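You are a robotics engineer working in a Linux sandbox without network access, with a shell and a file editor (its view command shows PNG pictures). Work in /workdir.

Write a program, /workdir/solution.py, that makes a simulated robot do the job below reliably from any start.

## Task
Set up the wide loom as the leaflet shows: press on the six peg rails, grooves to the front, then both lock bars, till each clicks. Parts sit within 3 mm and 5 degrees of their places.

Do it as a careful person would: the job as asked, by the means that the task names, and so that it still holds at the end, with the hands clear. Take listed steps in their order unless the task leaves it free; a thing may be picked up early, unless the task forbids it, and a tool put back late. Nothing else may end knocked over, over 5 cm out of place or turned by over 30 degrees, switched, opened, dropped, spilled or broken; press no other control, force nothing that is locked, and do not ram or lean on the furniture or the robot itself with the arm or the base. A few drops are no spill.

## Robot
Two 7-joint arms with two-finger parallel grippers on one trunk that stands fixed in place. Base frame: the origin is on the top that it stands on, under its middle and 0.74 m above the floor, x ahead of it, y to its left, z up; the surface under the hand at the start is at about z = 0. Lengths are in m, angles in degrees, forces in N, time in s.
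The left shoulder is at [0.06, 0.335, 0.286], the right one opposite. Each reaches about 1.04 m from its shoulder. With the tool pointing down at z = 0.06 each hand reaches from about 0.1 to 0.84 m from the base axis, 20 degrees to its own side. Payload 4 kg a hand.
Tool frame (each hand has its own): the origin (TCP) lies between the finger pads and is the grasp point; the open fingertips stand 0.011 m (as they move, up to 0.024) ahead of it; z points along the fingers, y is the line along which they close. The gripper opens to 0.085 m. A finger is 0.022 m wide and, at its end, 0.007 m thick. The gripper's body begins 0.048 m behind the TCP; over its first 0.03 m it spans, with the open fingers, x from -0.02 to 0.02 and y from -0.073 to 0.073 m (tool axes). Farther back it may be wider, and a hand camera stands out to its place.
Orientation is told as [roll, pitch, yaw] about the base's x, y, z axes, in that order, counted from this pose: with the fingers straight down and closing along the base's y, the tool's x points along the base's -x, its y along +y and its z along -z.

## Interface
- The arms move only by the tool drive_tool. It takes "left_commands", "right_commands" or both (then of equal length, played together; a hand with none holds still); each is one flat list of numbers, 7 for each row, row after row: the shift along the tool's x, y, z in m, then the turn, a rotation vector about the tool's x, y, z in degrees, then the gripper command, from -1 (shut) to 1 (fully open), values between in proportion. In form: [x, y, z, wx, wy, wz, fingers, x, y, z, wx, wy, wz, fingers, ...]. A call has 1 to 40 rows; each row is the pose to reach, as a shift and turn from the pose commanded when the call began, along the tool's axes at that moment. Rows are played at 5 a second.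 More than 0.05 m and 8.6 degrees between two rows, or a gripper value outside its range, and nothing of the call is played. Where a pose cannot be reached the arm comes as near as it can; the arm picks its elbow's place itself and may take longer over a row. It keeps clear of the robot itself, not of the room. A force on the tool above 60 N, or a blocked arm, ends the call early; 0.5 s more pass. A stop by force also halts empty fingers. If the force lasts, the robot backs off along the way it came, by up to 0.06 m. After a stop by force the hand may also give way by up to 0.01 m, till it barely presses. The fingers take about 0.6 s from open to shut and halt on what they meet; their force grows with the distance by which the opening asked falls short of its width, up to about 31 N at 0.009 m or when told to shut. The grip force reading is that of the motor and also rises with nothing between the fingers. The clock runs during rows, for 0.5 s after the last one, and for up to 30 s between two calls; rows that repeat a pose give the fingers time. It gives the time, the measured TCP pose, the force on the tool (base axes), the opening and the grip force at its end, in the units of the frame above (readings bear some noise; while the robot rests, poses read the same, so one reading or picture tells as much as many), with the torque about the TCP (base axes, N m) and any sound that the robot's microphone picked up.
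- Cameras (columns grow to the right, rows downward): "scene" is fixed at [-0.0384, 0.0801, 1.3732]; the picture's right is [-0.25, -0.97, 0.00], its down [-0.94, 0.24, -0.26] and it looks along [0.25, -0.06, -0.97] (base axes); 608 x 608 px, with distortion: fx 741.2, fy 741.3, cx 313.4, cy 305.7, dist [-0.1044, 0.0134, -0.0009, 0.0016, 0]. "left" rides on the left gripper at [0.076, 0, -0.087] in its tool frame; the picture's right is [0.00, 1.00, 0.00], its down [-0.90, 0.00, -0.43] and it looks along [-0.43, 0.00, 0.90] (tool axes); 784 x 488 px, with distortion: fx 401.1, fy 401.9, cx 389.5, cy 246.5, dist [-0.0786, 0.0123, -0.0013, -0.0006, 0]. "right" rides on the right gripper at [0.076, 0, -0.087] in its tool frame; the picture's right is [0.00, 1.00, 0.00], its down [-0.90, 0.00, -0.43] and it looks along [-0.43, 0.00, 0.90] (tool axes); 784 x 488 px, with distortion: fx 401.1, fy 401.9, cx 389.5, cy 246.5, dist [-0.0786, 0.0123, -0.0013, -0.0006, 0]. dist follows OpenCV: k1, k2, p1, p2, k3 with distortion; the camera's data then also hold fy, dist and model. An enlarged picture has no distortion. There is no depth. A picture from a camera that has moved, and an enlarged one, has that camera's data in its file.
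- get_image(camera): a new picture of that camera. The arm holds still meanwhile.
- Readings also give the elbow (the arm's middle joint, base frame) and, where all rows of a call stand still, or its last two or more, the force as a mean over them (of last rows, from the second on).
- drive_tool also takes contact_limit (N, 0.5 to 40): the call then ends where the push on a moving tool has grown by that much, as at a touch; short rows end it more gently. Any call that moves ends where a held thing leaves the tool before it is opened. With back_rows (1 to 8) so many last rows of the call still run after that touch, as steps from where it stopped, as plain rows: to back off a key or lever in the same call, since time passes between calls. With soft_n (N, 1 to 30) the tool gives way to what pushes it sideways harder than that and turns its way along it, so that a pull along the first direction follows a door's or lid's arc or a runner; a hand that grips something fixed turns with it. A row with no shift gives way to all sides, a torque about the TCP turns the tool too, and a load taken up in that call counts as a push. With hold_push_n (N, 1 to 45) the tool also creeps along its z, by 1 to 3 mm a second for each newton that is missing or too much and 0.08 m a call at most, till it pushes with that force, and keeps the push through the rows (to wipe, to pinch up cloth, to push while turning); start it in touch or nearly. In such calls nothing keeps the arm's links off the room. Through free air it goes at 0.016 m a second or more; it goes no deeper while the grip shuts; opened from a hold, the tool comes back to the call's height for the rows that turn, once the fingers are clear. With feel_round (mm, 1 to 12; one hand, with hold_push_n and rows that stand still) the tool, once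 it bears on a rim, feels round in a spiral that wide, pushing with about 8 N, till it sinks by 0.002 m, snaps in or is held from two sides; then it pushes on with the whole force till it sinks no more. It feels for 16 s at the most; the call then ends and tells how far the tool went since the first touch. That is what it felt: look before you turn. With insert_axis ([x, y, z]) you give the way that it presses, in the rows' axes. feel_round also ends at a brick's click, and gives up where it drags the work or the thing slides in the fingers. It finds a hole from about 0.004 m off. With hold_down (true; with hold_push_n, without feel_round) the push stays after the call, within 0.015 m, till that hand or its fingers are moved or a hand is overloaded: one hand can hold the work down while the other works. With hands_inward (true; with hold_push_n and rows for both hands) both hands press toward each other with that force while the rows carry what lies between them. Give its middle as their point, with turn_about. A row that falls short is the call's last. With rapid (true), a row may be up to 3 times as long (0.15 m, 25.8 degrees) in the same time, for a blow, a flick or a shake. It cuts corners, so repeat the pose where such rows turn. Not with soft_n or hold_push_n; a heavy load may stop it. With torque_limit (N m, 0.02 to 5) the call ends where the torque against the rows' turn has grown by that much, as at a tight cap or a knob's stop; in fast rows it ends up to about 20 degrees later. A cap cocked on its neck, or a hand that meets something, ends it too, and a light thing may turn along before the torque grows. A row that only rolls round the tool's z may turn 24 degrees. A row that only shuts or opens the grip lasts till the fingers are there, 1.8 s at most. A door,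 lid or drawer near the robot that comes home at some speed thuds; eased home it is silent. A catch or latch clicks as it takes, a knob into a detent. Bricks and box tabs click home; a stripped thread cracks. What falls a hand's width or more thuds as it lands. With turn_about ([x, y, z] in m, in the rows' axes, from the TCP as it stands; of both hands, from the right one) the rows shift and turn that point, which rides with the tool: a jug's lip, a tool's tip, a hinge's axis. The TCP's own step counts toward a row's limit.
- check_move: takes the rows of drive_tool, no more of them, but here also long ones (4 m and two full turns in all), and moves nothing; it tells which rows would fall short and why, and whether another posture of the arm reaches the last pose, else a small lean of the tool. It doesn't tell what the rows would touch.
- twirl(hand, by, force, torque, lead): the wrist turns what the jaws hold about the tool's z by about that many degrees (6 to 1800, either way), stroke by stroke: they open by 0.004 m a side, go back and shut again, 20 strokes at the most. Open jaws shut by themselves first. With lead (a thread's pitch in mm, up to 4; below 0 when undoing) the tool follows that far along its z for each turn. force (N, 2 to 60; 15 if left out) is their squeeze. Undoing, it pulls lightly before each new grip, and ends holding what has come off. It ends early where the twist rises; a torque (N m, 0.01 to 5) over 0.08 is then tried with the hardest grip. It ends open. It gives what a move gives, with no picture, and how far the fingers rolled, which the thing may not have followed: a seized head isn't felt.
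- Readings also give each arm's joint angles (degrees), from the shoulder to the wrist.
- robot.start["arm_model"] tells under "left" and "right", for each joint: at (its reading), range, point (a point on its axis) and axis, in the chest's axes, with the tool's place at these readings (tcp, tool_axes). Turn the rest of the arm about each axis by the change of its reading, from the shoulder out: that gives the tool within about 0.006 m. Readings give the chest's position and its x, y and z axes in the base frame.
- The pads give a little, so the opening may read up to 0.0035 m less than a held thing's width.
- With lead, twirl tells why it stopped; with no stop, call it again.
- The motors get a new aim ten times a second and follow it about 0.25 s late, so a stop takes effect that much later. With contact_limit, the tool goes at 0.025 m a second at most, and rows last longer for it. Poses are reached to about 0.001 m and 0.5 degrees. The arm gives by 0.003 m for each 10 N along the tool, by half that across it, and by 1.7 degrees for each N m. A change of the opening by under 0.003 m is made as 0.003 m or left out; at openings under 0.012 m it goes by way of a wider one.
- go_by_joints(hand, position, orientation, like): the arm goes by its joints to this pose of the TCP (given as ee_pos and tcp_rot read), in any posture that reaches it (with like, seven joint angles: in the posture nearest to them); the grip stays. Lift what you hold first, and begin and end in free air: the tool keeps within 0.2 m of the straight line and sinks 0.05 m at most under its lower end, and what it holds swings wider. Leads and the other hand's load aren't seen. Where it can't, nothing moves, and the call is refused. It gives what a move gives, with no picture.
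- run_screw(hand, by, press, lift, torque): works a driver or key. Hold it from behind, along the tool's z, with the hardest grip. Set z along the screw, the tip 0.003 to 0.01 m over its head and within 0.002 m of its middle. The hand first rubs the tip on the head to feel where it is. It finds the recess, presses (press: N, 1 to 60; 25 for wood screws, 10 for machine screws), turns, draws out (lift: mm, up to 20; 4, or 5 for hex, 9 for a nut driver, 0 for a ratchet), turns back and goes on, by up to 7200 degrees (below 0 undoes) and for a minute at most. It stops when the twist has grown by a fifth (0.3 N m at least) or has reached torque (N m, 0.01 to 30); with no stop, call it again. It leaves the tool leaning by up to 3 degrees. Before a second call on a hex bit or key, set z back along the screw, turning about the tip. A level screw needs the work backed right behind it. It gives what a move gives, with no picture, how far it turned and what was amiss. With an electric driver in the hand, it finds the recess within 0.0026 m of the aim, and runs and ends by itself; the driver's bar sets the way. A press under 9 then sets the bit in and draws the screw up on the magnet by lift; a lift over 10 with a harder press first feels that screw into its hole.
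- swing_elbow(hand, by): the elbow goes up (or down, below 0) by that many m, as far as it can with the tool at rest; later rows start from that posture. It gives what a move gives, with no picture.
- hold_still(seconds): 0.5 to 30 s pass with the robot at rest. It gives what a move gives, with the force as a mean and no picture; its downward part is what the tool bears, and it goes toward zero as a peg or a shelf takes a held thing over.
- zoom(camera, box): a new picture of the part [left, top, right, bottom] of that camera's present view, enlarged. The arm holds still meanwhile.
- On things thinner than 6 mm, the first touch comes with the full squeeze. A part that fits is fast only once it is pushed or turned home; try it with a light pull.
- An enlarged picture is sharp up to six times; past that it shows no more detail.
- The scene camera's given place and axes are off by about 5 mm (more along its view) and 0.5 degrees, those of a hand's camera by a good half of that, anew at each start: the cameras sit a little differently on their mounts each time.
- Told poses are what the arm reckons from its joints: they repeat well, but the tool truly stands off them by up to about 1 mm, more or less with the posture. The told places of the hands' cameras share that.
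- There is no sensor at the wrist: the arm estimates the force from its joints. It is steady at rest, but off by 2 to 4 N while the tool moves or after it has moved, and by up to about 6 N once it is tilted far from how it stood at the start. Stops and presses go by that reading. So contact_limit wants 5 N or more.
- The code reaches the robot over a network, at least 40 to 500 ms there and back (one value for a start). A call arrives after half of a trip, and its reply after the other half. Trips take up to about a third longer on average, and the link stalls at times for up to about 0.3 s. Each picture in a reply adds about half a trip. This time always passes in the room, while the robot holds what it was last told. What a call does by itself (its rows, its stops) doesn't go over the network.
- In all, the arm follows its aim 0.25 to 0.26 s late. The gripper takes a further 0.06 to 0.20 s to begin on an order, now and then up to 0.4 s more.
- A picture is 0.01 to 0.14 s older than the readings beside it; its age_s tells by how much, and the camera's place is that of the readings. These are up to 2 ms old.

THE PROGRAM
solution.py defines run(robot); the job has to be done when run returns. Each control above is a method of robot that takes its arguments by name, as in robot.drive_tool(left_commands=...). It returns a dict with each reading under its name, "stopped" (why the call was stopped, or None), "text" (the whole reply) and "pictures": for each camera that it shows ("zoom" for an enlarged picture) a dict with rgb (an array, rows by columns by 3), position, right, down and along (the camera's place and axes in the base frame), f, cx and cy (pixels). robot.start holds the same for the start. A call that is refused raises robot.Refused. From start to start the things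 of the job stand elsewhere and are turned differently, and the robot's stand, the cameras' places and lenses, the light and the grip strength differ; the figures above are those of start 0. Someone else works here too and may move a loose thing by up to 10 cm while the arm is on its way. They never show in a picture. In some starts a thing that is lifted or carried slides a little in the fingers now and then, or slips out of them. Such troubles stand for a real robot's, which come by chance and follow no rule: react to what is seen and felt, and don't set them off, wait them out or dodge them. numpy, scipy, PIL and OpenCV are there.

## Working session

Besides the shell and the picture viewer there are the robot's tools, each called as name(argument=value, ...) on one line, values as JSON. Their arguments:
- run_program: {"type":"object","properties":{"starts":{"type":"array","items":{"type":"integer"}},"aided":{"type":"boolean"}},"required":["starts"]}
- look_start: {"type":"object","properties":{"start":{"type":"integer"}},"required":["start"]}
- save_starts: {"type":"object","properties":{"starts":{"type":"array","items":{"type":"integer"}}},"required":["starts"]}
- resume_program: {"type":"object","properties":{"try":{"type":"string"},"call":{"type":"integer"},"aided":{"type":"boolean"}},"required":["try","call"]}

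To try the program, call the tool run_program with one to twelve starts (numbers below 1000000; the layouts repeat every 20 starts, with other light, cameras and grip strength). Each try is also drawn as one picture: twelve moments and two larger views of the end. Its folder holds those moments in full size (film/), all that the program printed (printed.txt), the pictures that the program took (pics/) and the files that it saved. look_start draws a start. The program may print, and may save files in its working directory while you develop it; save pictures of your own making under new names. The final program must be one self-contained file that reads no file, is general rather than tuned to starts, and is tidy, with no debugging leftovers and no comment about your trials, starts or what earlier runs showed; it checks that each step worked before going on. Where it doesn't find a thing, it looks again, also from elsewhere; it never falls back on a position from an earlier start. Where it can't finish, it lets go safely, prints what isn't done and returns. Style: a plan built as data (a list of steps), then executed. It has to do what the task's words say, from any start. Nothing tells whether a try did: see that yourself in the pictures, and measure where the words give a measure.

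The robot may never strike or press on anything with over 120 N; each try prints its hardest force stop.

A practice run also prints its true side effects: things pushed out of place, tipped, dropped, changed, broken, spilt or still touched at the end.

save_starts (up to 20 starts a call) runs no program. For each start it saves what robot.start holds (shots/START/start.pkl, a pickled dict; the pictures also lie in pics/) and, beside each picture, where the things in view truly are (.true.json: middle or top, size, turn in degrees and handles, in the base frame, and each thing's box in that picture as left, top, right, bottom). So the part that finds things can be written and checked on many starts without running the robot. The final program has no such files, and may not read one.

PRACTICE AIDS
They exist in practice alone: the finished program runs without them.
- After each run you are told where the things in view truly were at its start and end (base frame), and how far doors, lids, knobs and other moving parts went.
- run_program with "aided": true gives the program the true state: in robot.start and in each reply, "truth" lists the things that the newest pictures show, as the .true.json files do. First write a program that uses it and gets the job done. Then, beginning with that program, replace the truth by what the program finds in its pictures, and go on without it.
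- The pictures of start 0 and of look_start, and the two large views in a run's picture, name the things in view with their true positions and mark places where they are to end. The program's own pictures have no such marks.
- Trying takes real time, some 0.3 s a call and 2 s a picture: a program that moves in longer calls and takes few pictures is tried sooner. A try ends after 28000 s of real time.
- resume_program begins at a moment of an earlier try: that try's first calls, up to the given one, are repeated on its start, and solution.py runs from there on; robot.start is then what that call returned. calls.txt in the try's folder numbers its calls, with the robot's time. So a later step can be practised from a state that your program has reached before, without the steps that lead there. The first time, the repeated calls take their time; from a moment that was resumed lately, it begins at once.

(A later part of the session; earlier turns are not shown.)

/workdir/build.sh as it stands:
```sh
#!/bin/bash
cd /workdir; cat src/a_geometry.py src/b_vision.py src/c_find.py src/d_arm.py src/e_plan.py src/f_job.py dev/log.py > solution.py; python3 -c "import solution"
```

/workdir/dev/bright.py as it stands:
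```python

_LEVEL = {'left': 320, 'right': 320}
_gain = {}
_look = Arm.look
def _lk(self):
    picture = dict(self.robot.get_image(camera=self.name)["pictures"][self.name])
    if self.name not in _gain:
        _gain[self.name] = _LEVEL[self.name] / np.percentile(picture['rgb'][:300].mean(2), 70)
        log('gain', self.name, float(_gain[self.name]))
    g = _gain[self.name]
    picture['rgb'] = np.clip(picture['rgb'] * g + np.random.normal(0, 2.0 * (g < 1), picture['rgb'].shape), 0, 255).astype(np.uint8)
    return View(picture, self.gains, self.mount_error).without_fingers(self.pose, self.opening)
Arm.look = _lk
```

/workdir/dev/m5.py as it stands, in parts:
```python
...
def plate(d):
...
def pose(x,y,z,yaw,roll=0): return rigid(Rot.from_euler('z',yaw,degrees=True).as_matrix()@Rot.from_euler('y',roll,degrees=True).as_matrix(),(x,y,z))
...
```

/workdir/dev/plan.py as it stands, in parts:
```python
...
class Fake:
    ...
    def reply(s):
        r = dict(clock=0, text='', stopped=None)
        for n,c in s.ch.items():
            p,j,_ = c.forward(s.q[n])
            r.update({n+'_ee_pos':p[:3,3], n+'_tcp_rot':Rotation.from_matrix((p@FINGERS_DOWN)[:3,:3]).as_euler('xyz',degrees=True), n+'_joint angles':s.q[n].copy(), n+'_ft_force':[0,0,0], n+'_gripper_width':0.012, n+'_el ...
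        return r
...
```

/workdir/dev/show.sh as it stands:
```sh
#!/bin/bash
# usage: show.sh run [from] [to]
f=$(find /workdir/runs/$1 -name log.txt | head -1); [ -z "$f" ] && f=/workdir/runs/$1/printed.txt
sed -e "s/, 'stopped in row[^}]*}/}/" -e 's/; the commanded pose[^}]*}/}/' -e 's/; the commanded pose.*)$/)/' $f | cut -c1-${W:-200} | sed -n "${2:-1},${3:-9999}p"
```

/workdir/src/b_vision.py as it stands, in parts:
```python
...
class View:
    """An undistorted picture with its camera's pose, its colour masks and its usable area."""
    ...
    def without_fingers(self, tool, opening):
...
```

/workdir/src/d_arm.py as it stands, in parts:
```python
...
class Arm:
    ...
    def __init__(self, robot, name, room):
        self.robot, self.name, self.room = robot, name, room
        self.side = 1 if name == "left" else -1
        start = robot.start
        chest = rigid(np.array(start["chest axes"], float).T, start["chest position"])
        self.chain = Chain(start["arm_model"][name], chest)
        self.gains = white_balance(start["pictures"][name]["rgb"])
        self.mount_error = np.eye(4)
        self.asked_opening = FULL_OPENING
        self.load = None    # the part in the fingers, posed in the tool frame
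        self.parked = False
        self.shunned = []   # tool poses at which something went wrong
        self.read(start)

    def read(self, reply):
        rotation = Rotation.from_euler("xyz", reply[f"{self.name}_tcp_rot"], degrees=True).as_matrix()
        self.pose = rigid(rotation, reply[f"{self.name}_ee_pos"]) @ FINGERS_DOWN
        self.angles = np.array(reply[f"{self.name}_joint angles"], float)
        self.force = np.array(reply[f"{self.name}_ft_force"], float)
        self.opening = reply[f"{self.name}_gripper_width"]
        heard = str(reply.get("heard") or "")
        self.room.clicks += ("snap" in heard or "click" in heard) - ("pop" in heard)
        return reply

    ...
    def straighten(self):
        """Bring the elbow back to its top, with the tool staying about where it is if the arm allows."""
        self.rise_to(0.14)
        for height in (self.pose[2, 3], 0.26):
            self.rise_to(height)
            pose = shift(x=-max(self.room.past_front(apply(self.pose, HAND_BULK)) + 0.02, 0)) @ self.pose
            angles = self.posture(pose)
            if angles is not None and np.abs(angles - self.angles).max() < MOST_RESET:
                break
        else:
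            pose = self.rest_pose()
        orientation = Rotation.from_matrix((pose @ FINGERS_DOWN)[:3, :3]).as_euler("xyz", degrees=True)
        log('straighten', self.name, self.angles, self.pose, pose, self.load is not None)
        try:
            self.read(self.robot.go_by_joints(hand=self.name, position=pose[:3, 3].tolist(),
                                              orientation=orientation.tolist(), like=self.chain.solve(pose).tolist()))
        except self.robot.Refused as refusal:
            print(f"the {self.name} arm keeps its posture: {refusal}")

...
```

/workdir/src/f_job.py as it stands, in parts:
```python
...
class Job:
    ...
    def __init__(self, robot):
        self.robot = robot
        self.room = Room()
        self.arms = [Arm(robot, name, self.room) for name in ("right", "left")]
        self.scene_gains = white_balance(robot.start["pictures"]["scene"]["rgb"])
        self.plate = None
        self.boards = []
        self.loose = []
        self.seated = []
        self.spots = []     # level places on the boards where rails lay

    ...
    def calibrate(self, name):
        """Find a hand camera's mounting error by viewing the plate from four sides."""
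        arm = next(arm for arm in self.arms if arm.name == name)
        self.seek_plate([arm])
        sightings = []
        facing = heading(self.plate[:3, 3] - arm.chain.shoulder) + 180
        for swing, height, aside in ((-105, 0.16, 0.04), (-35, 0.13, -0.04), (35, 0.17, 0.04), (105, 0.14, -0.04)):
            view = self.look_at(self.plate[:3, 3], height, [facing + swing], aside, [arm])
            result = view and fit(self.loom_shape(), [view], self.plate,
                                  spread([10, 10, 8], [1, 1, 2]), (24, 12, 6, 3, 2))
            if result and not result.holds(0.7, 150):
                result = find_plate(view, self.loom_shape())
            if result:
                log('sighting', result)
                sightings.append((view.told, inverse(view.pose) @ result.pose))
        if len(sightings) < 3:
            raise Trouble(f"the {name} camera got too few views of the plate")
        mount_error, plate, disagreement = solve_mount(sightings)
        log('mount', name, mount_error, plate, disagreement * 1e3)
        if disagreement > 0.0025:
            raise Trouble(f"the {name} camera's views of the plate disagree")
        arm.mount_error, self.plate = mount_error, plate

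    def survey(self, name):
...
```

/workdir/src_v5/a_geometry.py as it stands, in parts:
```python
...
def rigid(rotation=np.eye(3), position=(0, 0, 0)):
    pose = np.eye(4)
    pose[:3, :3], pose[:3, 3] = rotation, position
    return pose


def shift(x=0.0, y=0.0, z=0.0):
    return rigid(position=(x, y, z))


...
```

```bash
cd /workdir && python3 - <<'EOF'
def sub(path, a, b, n=1):
    s = open(path).read(); assert s.count(a) == n, (path, a, s.count(a)); open(path, 'w').write(s.replace(a, b))
B,C,D,P,J = ['src/'+n for n in ('b_vision.py','c_find.py','d_arm.py','e_plan.py','f_job.py')]
sub(D, '''        self.mount_error = np.eye(4)
        self.asked''', '''        self.mount_error = np.eye(4)
        self.offset = np.zeros(3)   # added to its told positions, so that both arms agree
        self.asked''')
sub(D, '''        self.load = None    # the part in the fingers, posed in the tool frame
''', '''        self.load = None            # the part in the fingers, posed in the tool frame
''')
sub(D, '''        self.shunned = []   # tool poses''', '''        self.shunned = []           # tool poses''')
sub(D, '''rigid(rotation, reply[f"{self.name}_ee_pos"]) @''', '''rigid(rotation, self.offset + reply[f"{self.name}_ee_pos"]) @''')
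sub(D, '''        return View(picture, self.gains, self.mount_error).without_fingers(self.pose, self.opening)
''', '''        picture = dict(picture, position=self.offset + picture["position"])
        return View(picture, self.gains, self.mount_error).without_fingers(self.pose, self.opening)
''')
sub(D, '''position=pose[:3, 3].tolist(),''', '''position=(pose[:3, 3] - self.offset).tolist(),''')
sub(J, '''        self.plate = None
        self.boards''', '''        self.plate = None
        self.datum = None   # where the hand that was calibrated first found the plate
        self.boards''')
sub(J, '''        """Find a hand camera's mounting error by viewing the plate from four sides."""''',
 '''        """Find a hand camera's mounting error, and its arm's offset, by viewing the plate from four sides."""''')
sub(J, '''        arm.mount_error, self.plate = mount_error, plate
''', '''        if self.datum is None:
            self.datum = plate[:3, 3]
        if np.linalg.norm(self.datum - plate[:3, 3]) < 0.006:
            arm.offset = self.datum - plate[:3, 3]
        arm.mount_error, arm.pose, self.plate = mount_error, shift(*arm.offset) @ arm.pose, shift(*arm.offset) @ plate
''')
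s = open('dev/bright.py').read().replace("    return View(picture", "    picture['position'] = self.offset + picture['position']\n    return View(picture").replace("320, 'right': 320", "270, 'right': 270")
open('dev/bright.py','w').write(s)
EOF
./build.sh; awk 'length > 120 {print FILENAME": "FNR": "length}' src/*.py; python3 dev/plan.py 6 13 | cut -c1-200; cat dev/drop.py
```

```text
6 leaf 0.053 shirt 0.03 right -0.48 ey -0.35 joints 3/0 short 0 t2 r0.4 r0.3 l0.9 r0.2 l1.0 l0.7 l1.3 l1.5
13 leaf 0.040 shirt 8.13 right -0.59 ey -0.46 joints 10/0 short 0 t3 UP(l 1.2 <269.6 -152.5 14.0|y-93.0 p0.0 r90.0>-><269.3 -158.3 11.0|y-93.0 p0.0 r30.0> q[18, 59, -34, 141, 29, -51, 37]) l0.5 r0.6 r
13 leaf 0.040 shirt 8.13 right -0.60 ey -0.47 joints 7/0 short 0 t3 UP(l 2.5 <268.4 -175.5 14.0|y-93.0 p0.0 r-90.0>-><269.3 -158.3 11.0|y87.0 p0.0 r-30.0> q[61, 53, 23, 142, 49, -82, -3]) l0.3 r0.6 r0

_play = Arm.play
_drops = {'left': 3, 'rng': None}
def _p(self, poses, opening=None, **options):
    if _drops['rng'] is None:
        _drops['rng'] = np.random.default_rng(int(self.robot.start['pictures']['scene']['rgb'].sum()) % 100000)
    rng = _drops['rng']
    carrying = self.load is not None and not options and min(self.pose[2, 3], poses[-1][2, 3]) > 0.11 and len(poses) > 4
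    if carrying and _drops['left'] and rng.random() < 0.33:
        _drops['left'] -= 1
        _play(self, poses[:rng.integers(len(poses) // 3, len(poses)) + 1], opening)
        lost, self.load = self.load, None
        _play(self, [self.pose] * 3, self.opening + 0.008)
        self.room.lost_at = (self.pose @ lost.pose)[:3, 3]
        log('DROPPED', lost.colour, self.pose @ lost.pose)
        raise Trouble('TEST DROP of %s' % lost.colour)
    return _play(self, poses, opening, **options)
Arm.play = _p
```

run_program(starts=[273,280,32])

```text
start 273: the program ran to its end; ended at 649 s after 351 calls; force stops 0; side effects: none; picture: runs/035_start273/film.png
truly, at the start (base frame, m): wide loom plate middle [0.311, 0.023, 0.017], turned 2.0 degrees; pink peg rail middle [0.275, 0.201, 0.019], turned -89.0 degrees; blue peg rail middle [0.272, 0.331, 0.019], turned -89.0 degrees; pink peg rail middle [0.283, -0.243, 0.019], turned -82.0 degrees; blue peg rail middle [0.274, 0.266, 0.019], turned -89.0 degrees; pink peg rail middle [0.269, -0.163, 0.014], turned -93.0 degrees; blue peg rail middle [0.292, -0.307, 0.019], turned -82.0 degrees; purple lock bar middle [0.407, 0.269, 0.021], turned -89.0 degrees; purple lock bar middle [0.414, -0.224, 0.021], turned -82.0 degrees; wide loom leaflet middle [0.57, 0.025, 0.133], turned -90.0 degrees; right rail board middle [0.31, -0.239, 0.004], turned -82.0 degrees; left rail board middle [0.302, 0.267, 0.004], turned -89.0 degrees
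truly, at the end (base frame, m): wide loom plate middle [0.311, 0.023, 0.017], turned 2.0 degrees; pink peg rail middle [0.356, 0.025, 0.027], turned 2.0 degrees; blue peg rail middle [0.386, 0.026, 0.027], turned 2.0 degrees; pink peg rail middle [0.296, 0.023, 0.027], turned 2.0 degrees; blue peg rail middle [0.326, 0.024, 0.027], turned 2.0 degrees; pink peg rail middle [0.236, 0.021, 0.027], turned 2.0 degrees; blue peg rail middle [0.266, 0.022, 0.027], turned 2.0 degrees; purple lock bar middle [0.308, 0.106, 0.033], turned 2.0 degrees; purple lock bar middle [0.314, -0.06, 0.033], turned -178.0 degrees; yellow tie-dyed t-shirt middle [0.256, 0.571, 0.034], its own corners (two of the hem, then the upper outer ends) [[0.335, 0.579, 0.002], [0.264, 0.568, 0.001], [0.207, 0.669, 0.001], [0.31, 0.495, 0.001]], the middle of its top edge [0.168, 0.595, 0.008], 20% lying open; right rail board middle [0.31, -0.239, 0.004], turned -82.0 degrees
standing up a pink part
press on the blue rail in lane 6: the blue part slipped out of the fingers
The loom is set up.
cpu 25.3 elbow [-0.3879, 0.4309]

start 280: the program ran to its end; ended at 609 s after 295 calls; force stops 0; side effects: none; picture: runs/035_start280/film.png
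truly, at the start (base frame, m): wide loom plate middle [0.286, -0.018, 0.017], turned -95.0 degrees; pink peg rail middle [0.308, 0.177, 0.019], turned -93.0 degrees; blue peg rail middle [0.316, 0.306, 0.019], turned -93.0 degrees; pink peg rail middle [0.33, -0.294, 0.014], turned -100.0 degrees; blue peg rail middle [0.312, 0.242, 0.019], turned -93.0 degrees; pink peg rail middle [0.33, -0.216, 0.019], turned -91.0 degrees; blue peg rail middle [0.327, -0.346, 0.019], turned -91.0 degrees; purple lock bar middle [0.445, 0.234, 0.021], turned -93.0 degrees; purple lock bar middle [0.461, -0.283, 0.021], turned -91.0 degrees; right rail board middle [0.357, -0.281, 0.004], turned -91.0 degrees; wide loom leaflet middle [0.606, -0.05, 0.133], turned -91.0 degrees; left rail board middle [0.34, 0.24, 0.004], turned -93.0 degrees
truly, at the end (base frame, m): wide loom plate middle [0.287, -0.018, 0.017], turned -95.0 degrees; pink peg rail middle [0.293, 0.057, 0.027], turned -95.0 degrees; blue peg rail middle [0.29, 0.027, 0.027], turned -94.0 degrees; pink peg rail middle [0.283, -0.063, 0.027], turned -95.0 degrees; blue peg rail middle [0.285, -0.033, 0.027], turned -95.0 degrees; pink peg rail middle [0.288, -0.003, 0.027], turned -95.0 degrees; blue peg rail middle [0.281, -0.092, 0.027], turned -95.0 degrees; purple lock bar middle [0.204, -0.011, 0.033], turned -95.0 degrees; purple lock bar middle [0.369, -0.024, 0.033], turned -95.0 degrees; yellow tie-dyed t-shirt middle [0.306, 0.521, 0.034], its own corners (two of the hem, then the upper outer ends) [[0.386, 0.529, 0.002], [0.314, 0.518, 0.001], [0.257, 0.619, 0.001], [0.361, 0.445, 0.001]], the middle of its top edge [0.218, 0.545, 0.008], 20% lying open; right rail board middle [0.357, -0.281,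 0.004], turned -91.0 degrees
standing up a pink part
The loom is set up.
cpu 20.0 elbow [-0.471, 0.508]

start 32: the program ran to its end; ended at 622 s after 334 calls; force stops 0; side effects: none; picture: runs/035_start32/film.png
truly, at the start (base frame, m): wide loom plate middle [0.305, 0.073, 0.017], turned -84.0 degrees; pink peg rail middle [0.337, 0.3, 0.014], turned 91.0 degrees; blue peg rail middle [0.3, 0.408, 0.019], turned -84.0 degrees; pink peg rail middle [0.339, -0.221, 0.019], turned -87.0 degrees; blue peg rail middle [0.307, 0.343, 0.019], turned -84.0 degrees; pink peg rail middle [0.335, -0.156, 0.019], turned -87.0 degrees; blue peg rail middle [0.341, -0.256, 0.014], turned -85.0 degrees; purple lock bar middle [0.439, 0.356, 0.021], turned -84.0 degrees; purple lock bar middle [0.472, -0.213, 0.021], turned -87.0 degrees; left rail board middle [0.335, 0.346, 0.004], turned -84.0 degrees; wide loom leaflet middle [0.62, 0.075, 0.133], turned -90.0 degrees; right rail board middle [0.367, -0.219, 0.004], turned -87.0 degrees; yellow tie-dyed t-shirt middle [0.306, 0.621, 0.034], its own corners (two of the hem, then the upper outer ends) [[0.386, 0.629, 0.002], [0.314, 0.618, 0.001], [0.257, 0.719, 0.001], [0.361, 0.545, 0.001]], the middle of its top edge [0.218, 0.645, 0.008], 20% lying open
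truly, at the end (base frame, m): wide loom plate middle [0.305, 0.072, 0.017], turned -84.0 degrees; pink peg rail middle [0.297, 0.147, 0.027], turned -84.0 degrees; blue peg rail middle [0.3, 0.117, 0.027], turned -83.0 degrees; pink peg rail middle [0.31, 0.028, 0.027], turned -84.0 degrees; blue peg rail middle [0.307, 0.057, 0.027], turned -83.0 degrees; pink peg rail middle [0.303, 0.087, 0.027], turned -83.0 degrees; blue peg rail middle [0.314, -0.002, 0.027], turned -84.0 degrees; purple lock bar middle [0.388, 0.082, 0.033], turned -84.0 degrees; purple lock bar middle [0.223, 0.063, 0.033], turned -84.0 degrees; yellow tie-dyed t-shirt middle [0.306, 0.621, 0.034], its own corners (two of the hem, then the upper outer ends) [[0.386, 0.629, 0.002], [0.314, 0.618, 0.001], [0.257, 0.719, 0.001], [0.361, 0.545, 0.001]], the middle of its top edge [0.218, 0.645, 0.008], 20% lying open; right rail board middle [0.367, -0.219, 0.004], turned -87.0 degrees; left rail board middle [0.335, 0.346, 0.004], turned -84.0 degrees
standing up a pink part
standing up a blue part
The loom is set up.
cpu 22.9 elbow [-0.3901, 0.4399]
```

```bash
cd /workdir && for s in 273 280 32; do dev/show.sh 035_start$s | grep -E "examined" | sed -E 's/.*examined (\w+) ([0-9]) (\S+) <\S+ \S+ (\S+)\|.*/\2:\3:\4/' | tr '\n' ' '; echo; dev/show.sh 035_start$s | grep " pick " | sed -E 's/.*pick (\w)\w+ \[m(\S+).*\] <(\S+ \S+) \S+\|y\S+ p\S+ r\S+> <.*/\1 \2 (\3)/' | tr '\n' ' '; echo; done; ./build.sh; cat dev/drop.py >> solution.py; python3 -c "import solution"
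```

```text
2:0:14.0 2:-202:8.0 2:121:8.0 2:79:8.0 2:87:8.0 2:106:8.0 2:104:8.0 2:110:8.0 2:0:8.0 2:0:8.0 
l 0.84 (-0.1 -0.5) l 1.00 (0.3 -0.2) r 1.00 (0.0 -0.3) r 1.00 (-0.1 0.1) r 0.99 (-0.4 -0.5) r 0.91 (-0.3 -0.2) l 0.97 (-0.3 -1.0) l 0.95 (0.0 -1.0) r 0.97 (-0.0 0.5) l 0.99 (-0.0 0.2) 
2:84:8.0 2:112:8.0 2:0:14.0 2:88:8.0 2:78:8.0 2:108:8.0 2:140:8.0 2:0:8.0 2:0:8.0 
l 1.00 (-0.1 -0.1) r 1.00 (-0.1 -0.5) r 0.87 (0.2 -0.8) l 1.00 (-0.2 -0.5) l 0.98 (0.4 -0.4) l 0.93 (0.0 -0.3) r 0.96 (-0.3 0.2) l 1.00 (-0.4 0.4) r 0.98 (0.3 0.5) 
2:0:14.0 2:108:8.0 2:126:8.0 2:131:8.0 2:122:8.0 2:133:8.0 2:0:14.0 2:131:8.0 2:0:8.0 2:0:8.0 
r 0.97 (-0.0 -0.0) l 1.00 (0.3 -0.7) r 1.00 (0.1 0.2) r 1.00 (-0.2 -0.6) l 0.96 (0.1 -0.4) l 0.92 (-0.3 -0.7) r 0.86 (0.1 -0.0) l 0.93 (-0.0 -0.5) r 0.97 (-0.6 -0.4) l 0.96 (-0.4 0.3) 
```

run_program(starts=[1,3,10,15,17,8])

```text
start 1: the program ran to its end; ended at 681 s after 352 calls; force stops 0; side effects: none; picture: runs/036_start1/film.png
truly, at the start (base frame, m): wide loom plate middle [0.228, 0.022, 0.017], turned -93.0 degrees; pink peg rail middle [0.242, 0.227, 0.019], turned -101.0 degrees; blue peg rail middle [0.267, 0.355, 0.019], turned -101.0 degrees; pink peg rail middle [0.282, -0.264, 0.019], turned -85.0 degrees; blue peg rail middle [0.254, 0.291, 0.019], turned -101.0 degrees; pink peg rail middle [0.276, -0.199, 0.019], turned -85.0 degrees; blue peg rail middle [0.287, -0.329, 0.019], turned -85.0 degrees; purple lock bar middle [0.385, 0.266, 0.021], turned -101.0 degrees; purple lock bar middle [0.414, -0.253, 0.021], turned -85.0 degrees; wide loom leaflet middle [0.567, 0.0, 0.133], turned -91.0 degrees; left rail board middle [0.282, 0.286, 0.004], turned -101.0 degrees; right rail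 board middle [0.31, -0.262, 0.004], turned -85.0 degrees; yellow tie-dyed t-shirt middle [0.256, 0.571, 0.034], its own corners (two of the hem, then the upper outer ends) [[0.336, 0.579, 0.002], [0.264, 0.568, 0.001], [0.207, 0.669, 0.001], [0.311, 0.495, 0.001]], the middle of its top edge [0.168, 0.595, 0.008], 20% lying open
truly, at the end (base frame, m): wide loom plate middle [0.229, 0.021, 0.017], turned -93.0 degrees; pink peg rail middle [0.233, 0.096, 0.027], turned -93.0 degrees; blue peg rail middle [0.232, 0.066, 0.027], turned -93.0 degrees; pink peg rail middle [0.227, -0.023, 0.027], turned -93.0 degrees; blue peg rail middle [0.228, 0.006, 0.027], turned -93.0 degrees; pink peg rail middle [0.23, 0.036, 0.027], turned -93.0 degrees; blue peg rail middle [0.225, -0.053, 0.027], turned -93.0 degrees; purple lock bar middle [0.146, 0.026, 0.033], turned -93.0 degrees; purple lock bar middle [0.312, 0.017, 0.033], turned -93.0 degrees; yellow tie-dyed t-shirt middle [0.256, 0.571, 0.034], its own corners (two of the hem, then the upper outer ends) [[0.336, 0.579, 0.002], [0.264, 0.568, 0.001], [0.207, 0.669, 0.001], [0.311, 0.495, 0.001]], the middle of its top edge [0.168, 0.595, 0.008], 20% lying open; right rail board middle [0.31, -0.262, 0.004], turned -85.0 degrees; left rail board middle [0.282, 0.286, 0.004], turned -101.0 degrees
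press on the pink rail in lane 1: TEST DROP of pink
press on the pink rail in lane 5: TEST DROP of pink
moving a pink part to a better place
press on the pink rail in lane 5: TEST DROP of pink
standing up a pink part
The loom is set up.
cpu 31.7 elbow [-0.4151, 0.5121]

start 3: the program ran to its end; ended at 611 s after 320 calls; force stops 0; side effects: none; picture: runs/036_start3/film.png
truly, at the start (base frame, m): wide loom plate middle [0.274, 0.019, 0.017], turned -96.0 degrees; pink peg rail middle [0.267, 0.208, 0.019], turned -88.0 degrees; blue peg rail middle [0.263, 0.338, 0.019], turned -88.0 degrees; pink peg rail middle [0.274, -0.25, 0.019], turned -90.0 degrees; blue peg rail middle [0.265, 0.273, 0.019], turned -88.0 degrees; pink peg rail middle [0.274, -0.185, 0.019], turned -90.0 degrees; blue peg rail middle [0.274, -0.315, 0.019], turned -90.0 degrees; purple lock bar middle [0.398, 0.277, 0.021], turned -88.0 degrees; purple lock bar middle [0.407, -0.25, 0.021], turned -90.0 degrees; wide loom leaflet middle [0.557, 0.062, 0.133], turned -90.0 degrees; left rail board middle [0.293, 0.274, 0.004], turned -88.0 degrees; right rail board middle [0.302, -0.25, 0.004], turned -90.0 degrees
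truly, at the end (base frame, m): wide loom plate middle [0.274, 0.019, 0.017], turned -96.0 degrees; pink peg rail middle [0.283, 0.094, 0.027], turned -96.0 degrees; blue peg rail middle [0.279, 0.064, 0.027], turned -96.0 degrees; pink peg rail middle [0.269, -0.026, 0.027], turned -96.0 degrees; blue peg rail middle [0.273, 0.004, 0.027], turned -96.0 degrees; pink peg rail middle [0.276, 0.034, 0.027], turned -96.0 degrees; blue peg rail middle [0.266, -0.055, 0.027], turned -96.0 degrees; purple lock bar middle [0.192, 0.028, 0.033], turned -96.0 degrees; purple lock bar middle [0.357, 0.01, 0.033], turned -96.0 degrees; yellow tie-dyed t-shirt middle [0.256, 0.571, 0.034], its own corners (two of the hem, then the upper outer ends) [[0.335, 0.579, 0.002], [0.264, 0.568, 0.001], [0.207, 0.669, 0.001], [0.31, 0.495, 0.001]], the middle of its top edge [0.168, 0.595, 0.008], 20% lying open; right rail board middle [0.302, -0.25, 0.004], turned -90.0 degrees
press on the pink rail in lane 1: the fingers met something on the way down
press on the pink rail in lane 1: a pink part is no longer to be seen where it was
The loom is set up.
cpu 25.7 elbow [-0.403, 0.547]

start 10: the program ran to its end; ended at 1068 s after 559 calls; force stops 0; side effects: none; picture: runs/036_start10/film.png
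truly, at the start (base frame, m): wide loom plate middle [0.213, 0.077, 0.017], turned -84.0 degrees; pink peg rail middle [0.27, 0.27, 0.019], turned -83.0 degrees; blue peg rail middle [0.254, 0.399, 0.019], turned -83.0 degrees; pink peg rail middle [0.269, -0.22, 0.019], turned -91.0 degrees; blue peg rail middle [0.262, 0.335, 0.019], turned -83.0 degrees; pink peg rail middle [0.27, -0.155, 0.019], turned -91.0 degrees; blue peg rail middle [0.269, -0.285, 0.019], turned -91.0 degrees; purple lock bar middle [0.394, 0.351, 0.021], turned -83.0 degrees; purple lock bar middle [0.402, -0.222, 0.021], turned -91.0 degrees; wide loom leaflet middle [0.55, 0.01, 0.133], turned -91.0 degrees; left rail board middle [0.29, 0.338, 0.004], turned -83.0 degrees; right rail board middle [0.297, -0.221, 0.004], turned -91.0 degrees
truly, at the end (base frame, m): wide loom plate middle [0.214, 0.077, 0.017], turned -85.0 degrees; pink peg rail middle [0.218, 0.032, 0.027], turned -84.0 degrees; blue peg rail middle [0.216, 0.062, 0.027], turned -85.0 degrees; pink peg rail middle [0.213, 0.092, 0.027], turned -85.0 degrees; blue peg rail middle [0.21, 0.122, 0.027], turned -85.0 degrees; pink peg rail middle [0.207, 0.152, 0.027], turned -85.0 degrees; blue peg rail middle [0.221, 0.003, 0.027], turned -85.0 degrees; purple lock bar middle [0.297, 0.085, 0.033], turned -85.0 degrees; purple lock bar middle [0.132, 0.069, 0.033], turned -85.0 degrees; yellow tie-dyed t-shirt middle [0.256, 0.621, 0.034], its own corners (two of the hem, then the upper outer ends) [[0.335, 0.629, 0.002], [0.264, 0.618, 0.001], [0.207, 0.719, 0.001], [0.31, 0.545, 0.001]], the middle of its top edge [0.168, 0.645, 0.008], 20% lying open; right rail board middle [0.297, -0.221, 0.004], turned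 -91.0 degrees; left rail board middle [0.29, 0.338, 0.004], turned -83.0 degrees
press on the pink rail in lane 3: TEST DROP of pink
press on the pink rail in lane 3: the pink part slipped out of the fingers
press on the pink rail in lane 3: the pink rail in lane 3 did not click
press on the pink rail in lane 3: the pink rail in lane 3 did not click
standing up a pink part
standing up a pink part
press on the pink rail in lane 3: TEST DROP of pink
press on the blue rail in lane 2: the blue part slipped out of the fingers
standing up a blue part
press on the blue rail in lane 2: TEST DROP of blue
standing up a blue part
The loom is set up.
cpu 73.3 elbow [-0.3822, 0.4519]

start 15: the program ran to its end; ended at 839 s after 430 calls; force stops 0; side effects: none; picture: runs/036_start15/film.png
truly, at the start (base frame, m): wide loom plate middle [0.371, 0.174, 0.017], turned 97.0 degrees; pink peg rail middle [0.33, 0.364, 0.019], turned -87.0 degrees; blue peg rail middle [0.323, 0.494, 0.019], turned -87.0 degrees; pink peg rail middle [0.317, -0.08, 0.019], turned -90.0 degrees; blue peg rail middle [0.326, 0.429, 0.019], turned -87.0 degrees; pink peg rail middle [0.317, -0.015, 0.019], turned -90.0 degrees; blue peg rail middle [0.317, -0.145, 0.019], turned -90.0 degrees; purple lock bar middle [0.459, 0.436, 0.021], turned -87.0 degrees; purple lock bar middle [0.45, -0.08, 0.021], turned -90.0 degrees; left rail board middle [0.354, 0.43, 0.004], turned -87.0 degrees; right rail board middle [0.345, -0.08, 0.004], turned -90.0 degrees; wide loom leaflet middle [0.616, 0.176, 0.133], turned -89.0 degrees; yellow tie-dyed t-shirt middle [0.306, 0.721, 0.034], its own corners (two of the hem, then the upper outer ends) [[0.385, 0.729, 0.002],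 [0.314, 0.718, 0.001], [0.257, 0.819, 0.001], [0.36, 0.645, 0.001]], the middle of its top edge [0.218, 0.745, 0.008], 20% lying open
truly, at the end (base frame, m): wide loom plate middle [0.371, 0.174, 0.017], turned 97.0 degrees; pink peg rail middle [0.366, 0.219, 0.027], turned 97.0 degrees; blue peg rail middle [0.362, 0.249, 0.027], turned 97.0 degrees; pink peg rail middle [0.38, 0.1, 0.027], turned 97.0 degrees; blue peg rail middle [0.369, 0.189, 0.027], turned 97.0 degrees; pink peg rail middle [0.373, 0.159, 0.027], turned 97.0 degrees; blue peg rail middle [0.376, 0.129, 0.027], turned 97.0 degrees; purple lock bar middle [0.453, 0.184, 0.033], turned 97.0 degrees; purple lock bar middle [0.289, 0.164, 0.033], turned -83.0 degrees; yellow tie-dyed t-shirt middle [0.306, 0.721, 0.034], its own corners (two of the hem, then the upper outer ends) [[0.385, 0.729, 0.002], [0.314, 0.718, 0.001], [0.257, 0.819, 0.001], [0.36, 0.645, 0.001]], the middle of its top edge [0.218, 0.745, 0.008], 20% lying open; left rail board middle [0.354, 0.43, 0.004], turned -87.0 degrees; right rail board middle [0.345, -0.08, 0.004], turned -90.0 degrees
press on the blue rail in lane 2: TEST DROP of blue
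press on the blue rail in lane 4: TEST DROP of blue
standing up a blue part
press on the blue rail in lane 4: TEST DROP of blue
moving a blue part to a better place
standing up a blue part
The loom is set up.
cpu 38.5 elbow [-0.3879, 0.419]

start 17: the program ran to its end; ended at 804 s after 373 calls; force stops 0; side effects: none; picture: runs/036_start17/film.png
truly, at the start (base frame, m): wide loom plate middle [0.26, -0.024, 0.017], turned 167.0 degrees; pink peg rail middle [0.313, 0.174, 0.019], turned -89.0 degrees; blue peg rail middle [0.311, 0.304, 0.019], turned -89.0 degrees; pink peg rail middle [0.327, -0.285, 0.019], turned -92.0 degrees; blue peg rail middle [0.312, 0.239, 0.019], turned -89.0 degrees; pink peg rail middle [0.33, -0.22, 0.019], turned -92.0 degrees; blue peg rail middle [0.325, -0.35, 0.019], turned -92.0 degrees; purple lock bar middle [0.445, 0.241, 0.021], turned -89.0 degrees; purple lock bar middle [0.46, -0.29, 0.021], turned -92.0 degrees; wide loom leaflet middle [0.605, -0.01, 0.133], turned -89.0 degrees; left rail board middle [0.34, 0.24, 0.004], turned -89.0 degrees; right rail board middle [0.355, -0.286, 0.004], turned -92.0 degrees
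truly, at the end (base frame, m): wide loom plate middle [0.26, -0.024, 0.017], turned 167.0 degrees; pink peg rail middle [0.216, -0.014, 0.027], turned 167.0 degrees; blue peg rail middle [0.187, -0.008, 0.027], turned 167.0 degrees; pink peg rail middle [0.333, -0.041, 0.027], turned 167.0 degrees; blue peg rail middle [0.245, -0.021, 0.027], turned 167.0 degrees; pink peg rail middle [0.274, -0.028, 0.027], turned 167.0 degrees; blue peg rail middle [0.304, -0.034, 0.027], turned 167.0 degrees; purple lock bar middle [0.278, 0.057, 0.033], turned -13.0 degrees; purple lock bar middle [0.241, -0.105, 0.033], turned -13.0 degrees; yellow tie-dyed t-shirt middle [0.306, 0.521, 0.034], its own corners (two of the hem, then the upper outer ends) [[0.385, 0.529, 0.002], [0.314, 0.518, 0.001], [0.257, 0.619, 0.001], [0.36, 0.445, 0.001]], the middle of its top edge [0.218, 0.545, 0.008], 20% lying open; right rail board middle [0.355, -0.286, 0.004], turned -92.0 degrees
press on the pink rail in lane 1: TEST DROP of pink
moving a pink part to a better place
press on the pink rail in lane 1: TEST DROP of pink
standing up a pink part
press on the pink rail in lane 3: TEST DROP of pink
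standing up a pink part
The loom is set up.
cpu 36.6 elbow [-0.425, 0.3699]

start 8: the program ran to its end; ended at 653 s after 350 calls; force stops 0; side effects: none; picture: runs/036_start8/film.png
truly, at the start (base frame, m): wide loom plate middle [0.312, 0.176, 0.017], turned -92.0 degrees; pink peg rail middle [0.25, 0.358, 0.019], turned -92.0 degrees; blue peg rail middle [0.254, 0.488, 0.019], turned -92.0 degrees; pink peg rail middle [0.278, -0.123, 0.019], turned -84.0 degrees; blue peg rail middle [0.252, 0.423, 0.019], turned -92.0 degrees; pink peg rail middle [0.271, -0.058, 0.019], turned -84.0 degrees; blue peg rail middle [0.286, -0.188, 0.019], turned -84.0 degrees; purple lock bar middle [0.385, 0.419, 0.021], turned -92.0 degrees; purple lock bar middle [0.41, -0.108, 0.021], turned -84.0 degrees; right rail board middle [0.306, -0.12, 0.004], turned -84.0 degrees; wide loom leaflet middle [0.57, 0.175, 0.133], turned -90.0 degrees; yellow tie-dyed t-shirt middle [0.256, 0.721, 0.034], its own corners (two of the hem, then the upper outer ends) [[0.335, 0.729, 0.002], [0.264, 0.718, 0.001], [0.207, 0.819, 0.001], [0.31, 0.645, 0.001]], the middle of its top edge [0.168, 0.745, 0.008], 20% lying open; left rail board middle [0.28, 0.422, 0.004], turned -92.0 degrees
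truly, at the end (base frame, m): wide loom plate middle [0.312, 0.176, 0.017], turned -92.0 degrees; pink peg rail middle [0.315, 0.251, 0.027], turned -92.0 degrees; blue peg rail middle [0.314, 0.221, 0.027], turned -92.0 degrees; pink peg rail middle [0.311, 0.131, 0.027], turned -92.0 degrees; blue peg rail middle [0.312, 0.161, 0.027], turned -92.0 degrees; pink peg rail middle [0.313, 0.191, 0.027], turned -92.0 degrees; blue peg rail middle [0.31, 0.101, 0.027], turned -92.0 degrees; purple lock bar middle [0.395, 0.173, 0.033], turned 88.0 degrees; purple lock bar middle [0.229, 0.179, 0.033], turned -92.0 degrees; yellow tie-dyed t-shirt middle [0.256, 0.721, 0.034], its own corners (two of the hem, then the upper outer ends) [[0.335, 0.729, 0.002], [0.264, 0.718, 0.001], [0.207, 0.819, 0.001], [0.31, 0.645, 0.001]], the middle of its top edge [0.168, 0.745, 0.008], 20% lying open; right rail board middle [0.306, -0.12, 0.004], turned -84.0 degrees; left rail board middle [0.28, 0.422, 0.004], turned -92.0 degrees
press on the pink rail in lane 1: a pink part is not under the hand as expected
press on the pink rail in lane 1: a pink part is no longer to be seen where it was
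press on the pink rail in lane 1: TEST DROP of pink
standing up a pink part
press on the pink rail in lane 1: TEST DROP of pink
standing up a pink part
press on the pink rail in lane 1: TEST DROP of pink
moving a pink part to a better place
press on the pink rail in lane 1: the fingers did not close on the pink part as planned
The loom is set up.
cpu 45.0 elbow [-0.349, 0.463]
```

```bash
cd /workdir && W=140 dev/show.sh 036_start3 | grep -B5 -A9 "met something" ; echo; W=140 dev/show.sh 036_start10 | sed -n '/DROPPED/,/standing up/p' | grep -v "straighten" | head -100
```

```text
  95#50 examining [m0.89 q0.42 n769] <0.0 0.5 0.1|y0.1 p0.2 r-0.6>
  95#50 examined pink 2 83 <267.2 209.2 8.0|y-88.3 p0.0 r0.0>
  95#50 neighbour purple [m0.00 qinf n0] <396.8 278.0 4.9|y-178.6 p-2.1 r-0.4> <396.8 278.0 4.9|y-178.6 p-2.1 r-0.4>
  109#56 pick right [m1.00 q0.23 n294] <0.7 -0.8 0.0|y-0.0 p0.0 r0.0> <0.0 18.0 25.3|y-90.0 p0.0 r180.0> 0.012 0 0.5147
  112#58 REPLY right {'stopped': "stopped in row 6 (right hand): the force on the tool changed by as much as was asked} [0.2842, 0.2103, 0.0
press on the pink rail in lane 1: the fingers met something on the way down
  124#64 examining [m0.07 q2.12 n308] <-0.7 -1.2 -26.7|y3.5 p-3.7 r-39.9>
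  127#66 examining [m0.60 q0.94 n353] <-11.2 -1.7 17.9|y-0.9 p1.3 r27.8>
  131#68 examining [m0.06 q2.15 n547] <12.1 8.5 33.9|y1.2 p-0.3 r-69.1>
press on the pink rail in lane 1: a pink part is no longer to be seen where it was
  133#70 plate [m0.86 q0.45 n210] <272.8 20.0 15.9|y-96.5 p-0.0 r-0.0>
  133#70 new pink [m0.92 q0.28 n266] <286.5 230.5 7.9|y-88.3 p-0.2 r-0.1>
  137#72 examining [m0.93 q0.30 n372] <0.3 -0.1 -0.4|y-0.3 p-0.3 r0.1>
  140#74 examining [m0.88 q0.40 n768] <-0.2 0.5 0.5|y0.2 p0.3 r-0.5>
  140#74 examined pink 2 132 <286.9 230.4 8.0|y-88.4 p0.0 r0.0>

  168#87 DROPPED pink <232.3 150.9 104.6|y-84.0 p-0.1 r0.1>
press on the pink rail in lane 3: TEST DROP of pink
  169#89 plate [m0.65 q0.88 n743] <214.5 76.8 15.9|y-84.8 p0.0 r0.0>
  169#89 new blue [m0.80 q0.75 n155] <263.1 335.9 7.1|y-82.9 p0.1 r0.5>
  183#95 plate [m0.73 q1.05 n521] <215.8 78.1 17.2|y-84.3 p0.1 r-0.2>
  192#99 plate [m0.68 q0.84 n260] <213.8 77.7 15.9|y-84.6 p0.0 r-0.0>
  200#102 plate None None
  207#105 plate [m0.78 q0.66 n179] <213.3 79.0 15.9|y-84.7 p-0.0 r-0.0>
  212#108 plate [m0.66 q0.99 n183] <213.1 77.6 16.0|y-84.8 p0.0 r0.0>
  220#111 plate [m0.66 q0.85 n677] <214.6 77.0 16.4|y-84.8 p0.1 r0.1>
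  228#113 plate [m0.75 q0.81 n210] <215.1 77.7 15.7|y-84.7 p-0.0 r-0.0>
  228#113 new purple [m0.54 q1.11 n216] <590.8 -53.2 5.6|y-0.2 p0.7 r44.5>
  235#115 plate None None
  245#119 plate None None
  251#122 plate None None
  258#125 examining [m0.92 q0.32 n384] <0.2 0.4 -0.6|y-0.2 p-0.3 r0.2>
  260#127 examining [m0.87 q0.42 n744] <-0.3 0.1 0.5|y0.2 p0.2 r0.0>
  260#127 examined pink 2 82 <270.4 -220.2 8.0|y-90.7 p0.0 r0.0>
  260#127 neighbour purple [m0.00 qinf n0] <403.2 -221.4 8.0|y-0.6 p0.0 r0.0> <403.2 -221.4 8.0|y-0.6 p0.0 r0.0>
  263#129 pick right [m1.00 q0.06 n296] <0.5 -0.4 -0.0|y0.0 p0.0 r0.0> <0.0 20.9 26.5|y-90.0 p0.0 r173.0> 0.012 0.42 0.6533
  268#132 grip 0.0122 [-0.0001, -0.0001, 0.0006] [1.2, -1.9, -0.4]
  273#135 load [m0.88 q0.37 n283] <0.3 0.4 -0.6|y0.0 p-0.1 r-0.0> 0.0122
  273#135 plate [m0.61 q0.98 n914] <214.7 76.9 16.0|y-84.6 p-0.0 r0.1>
  273#135 line up 1.35 <-1.2 -0.8 87.4|y-0.1 p-0.6 r-0.3>
  279#137 load [m0.91 q0.37 n279] <-0.2 -0.1 0.6|y-0.0 p0.3 r-0.0> 0.0122
  279#137 plate None None
  284#140 plate [m0.62 q0.94 n720] <214.8 76.9 16.1|y-84.6 p-0.0 r0.1>
  284#140 line up 22.72 <14.7 -3.3 135.8|y-5.2 p7.0 r-0.0>
  286#142 load [m0.90 q0.35 n281] <0.0 -0.1 -0.3|y0.1 p-0.2 r-0.0> 0.0122
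  286#142 plate [m0.61 q0.97 n901] <214.7 76.7 16.2|y-84.6 p-0.0 r0.1>
  286#142 line up 0.89 <-0.1 0.9 88.0|y-0.1 p-0.3 r-0.1>
  292#144 load [m0.86 q0.44 n290] <0.3 0.0 0.5|y0.0 p0.2 r-0.0> 0.0122
  292#144 plate None None
  296#147 plate [m0.63 q0.92 n726] <214.6 77.0 16.0|y-84.6 p-0.0 r0.1>
  296#147 line up 23.83 <15.7 -3.4 135.6|y-5.3 p7.0 r-0.0>
  298#148 REPLY right {'stopped': 'stopped in row 3 (right hand): the held thing left the tool} [0.2337, 0.0945, 0.1305] [62.8, 33.8, -1.2, 
press on the pink rail in lane 3: the pink part slipped out of the fingers
  299#150 plate [m0.61 q0.96 n751] <214.6 76.8 16.0|y-84.6 p-0.0 r0.1>
  299#150 new pink [m0.95 q0.42 n333] <214.5 68.3 19.1|y-100.5 p-1.2 r84.3>
  299#150 new pink [m0.84 q0.43 n165] <232.8 151.3 38.7|y-83.8 p-0.3 r-0.3>
  303#152 examining [m0.88 q0.50 n261] <0.1 0.5 -0.4|y-0.3 p-0.1 r-0.1>
  306#154 examining [m0.85 q0.62 n508] <-0.3 -0.1 0.4|y0.2 p0.4 r1.1>
  306#154 examined pink 2 108 <233.2 151.6 38.7|y-83.9 p0.0 r0.7>
  308#156 pick right [m0.96 q0.19 n178] <0.2 -0.4 -0.0|y0.0 p0.0 r0.0> <0.0 18.0 25.3|y-90.0 p0.0 r180.0> 0.012 0 0.2759
  313#159 grip 0.0122 [0.0001, -0.0, -0.0002] [2.3, -1.9, 0.6]
  316#162 load [m0.86 q0.41 n273] <0.5 0.2 -0.9|y-0.0 p0.5 r-0.0> 0.0122
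  316#162 plate [m0.91 q0.37 n742] <214.8 76.6 16.0|y-84.5 p-0.1 r0.1>
  316#162 line up 0.98 <1.0 0.1 87.4|y-0.0 p0.2 r0.3>
  320#164 load [m0.85 q0.48 n244] <-0.3 -0.2 0.8|y0.1 p0.3 r-0.0> 0.0122
  320#164 plate [m0.86 q0.63 n874] <214.6 76.6 15.8|y-84.5 p-0.0 r-0.0>
  320#164 line up 1.18 <-0.5 0.2 10.8|y-0.4 p0.5 r-0.2>
  322#166 load [m0.84 q0.51 n244] <0.1 0.1 0.5|y-0.1 p-0.4 r-0.0> 0.0122
  322#166 plate [m0.86 q0.63 n874] <214.7 76.5 15.9|y-84.5 p-0.0 r-0.0>
  322#166 line up 0.56 <-0.4 0.2 10.5|y0.1 p-0.4 r-0.2>
  327#168 press -5.3 [-0.4, -3.3, 11.0] 1
  330#169 press -5.3 [-1.0, -4.4, 14.9] 1
  332#170 press -5.3 [-0.2, -5.2, 18.3] 1
  333#171 press -5.3 [-0.6, -6.5, 22.7] 1
  334#172 press -5.3 [-1.0, -7.7, 26.7] 1
  335#173 press -5.3 [-1.7, -8.6, 30.6] 1
  338#176 load [m0.84 q0.48 n238] <-0.0 -0.2 0.3|y0.0 p-1.5 r-0.0> 0.0122
  338#176 plate [m0.87 q0.59 n904] <214.7 76.7 16.0|y-84.5 p-0.0 r-0.0>
  338#176 line up 0.76 <0.1 -0.8 14.5|y0.3 p-2.0 r-0.0>
  340#178 load [m0.83 q0.51 n246] <0.1 0.0 0.9|y0.1 p-0.8 r-0.0> 0.0122
  340#178 plate [m0.86 q0.60 n864] <214.7 76.6 16.1|y-84.5 p0.0 r-0.0>
  340#178 line up 0.67 <-0.1 0.7 10.6|y-0.1 p-0.7 r-0.0>
  345#180 press -5.4 [0.1, -1.7, 8.3] 1
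  348#181 press -5.3 [1.0, -3.1, 12.2] 1
  351#182 press -5.2 [1.5, -3.5, 16.2] 1
  352#183 press -5.1 [1.1, -4.8, 21.1] 1
  353#184 press -5.1 [0.9, -6.1, 25.5] 1
  354#185 press -5.1 [0.0, -7.4, 29.4] 1
  360#190 push [m0.98 q0.15 n236] <-0.2 0.2 2.8|y-0.1 p-1.3 r-12.2>
press on the pink rail in lane 3: the pink rail in lane 3 did not click
  362#192 plate [m0.80 q0.55 n710] <214.5 76.9 16.1|y-84.6 p-0.0 r0.1>
  362#192 new pink [m0.97 q0.12 n227] <213.1 92.0 22.3|y-84.7 p-3.6 r-12.4>
  364#194 examining [m0.86 q0.48 n290] <0.1 0.4 0.2|y-0.1 p0.1 r0.4>
  366#196 examining [m0.86 q0.46 n711] <0.0 -0.3 0.1|y0.0 p0.1 r-0.1>
  366#196 examined pink 2 147 <213.3 92.0 22.6|y-84.7 p-3.5 r-12.1>
  366#196 neighbour pink [m0.94 q0.41 n820] <215.0 69.1 22.0|y-100.3 p0.0 r90.0> <214.9 68.2 21.9|y-100.1 p-0.1 r89.6>
  370#198 pick right [m0.94 q0.26 n243] <-0.0 0.1 0.0|y-0.0 p0.0 r-0.1> <0.0 18.0 25.3|y-90.0 p0.0 r180.0> 0.012 0 0.2832
  375#201 grip 0.0122 [0.0004, -0.0001, -0.0002] [0.9, -0.8, -1.1]
  378#204 load [m0.86 q0.40 n272] <0.5 -0.3 -0.8|y-0.1 p1.1 r-0.0> 0.0122
  378#204 plate [m0.92 q0.34 n731] <214.8 76.5 16.3|y-84.5 p-0.1 r0.1>
  378#204 line up 0.48 <0.2 0.0 88.1|y-0.2 p1.2 r0.2>
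  382#206 load [m0.86 q0.44 n241] <-0.3 0.3 1.0|y0.1 p0.0 r-0.0> 0.0122
  382#206 plate [m0.85 q0.61 n878] <214.8 76.6 16.0|y-84.5 p-0.0 r-0.0>
  382#206 line up 0.5 <-0.4 -0.5 10.8|y-0.0 p-0.0 r-0.1>
  388#208 press -5.3 [-0.8, -3.1, 9.6] 1
  391#209 press -5.3 [-1.3, -4.2, 13.1] 1
  392#210 press -5.3 [-1.9, -5.6, 18.0] 1
  393#211 press -5.3 [-2.1, -6.7, 22.1] 1
  394#212 press -5.3 [-2.7, -7.9, 26.1] 1
  396#213 press -5.2 [-3.2, -9.0, 30.0] 1
  398#216 load [m0.83 q0.53 n242] <0.2 -0.3 -0.4|y0.0 p-1.7 r-0.0> 0.0122
  398#216 plate [m0.87 q0.58 n894] <214.9 76.5 15.9|y-84.5 p-0.0 r-0.0>
  398#216 line up 0.63 <-0.6 -0.4 13.8|y-0.0 p-1.7 r-0.1>
  400#218 load [m0.84 q0.54 n239] <-0.2 -0.0 0.9|y0.0 p-1.0 r-0.0> 0.0122
  400#218 plate [m0.87 q0.55 n871] <214.8 76.6 16.1|y-84.5 p-0.0 r-0.0>
  400#218 line up 0.54 <0.5 -0.2 10.7|y0.0 p-1.1 r-0.1>
```

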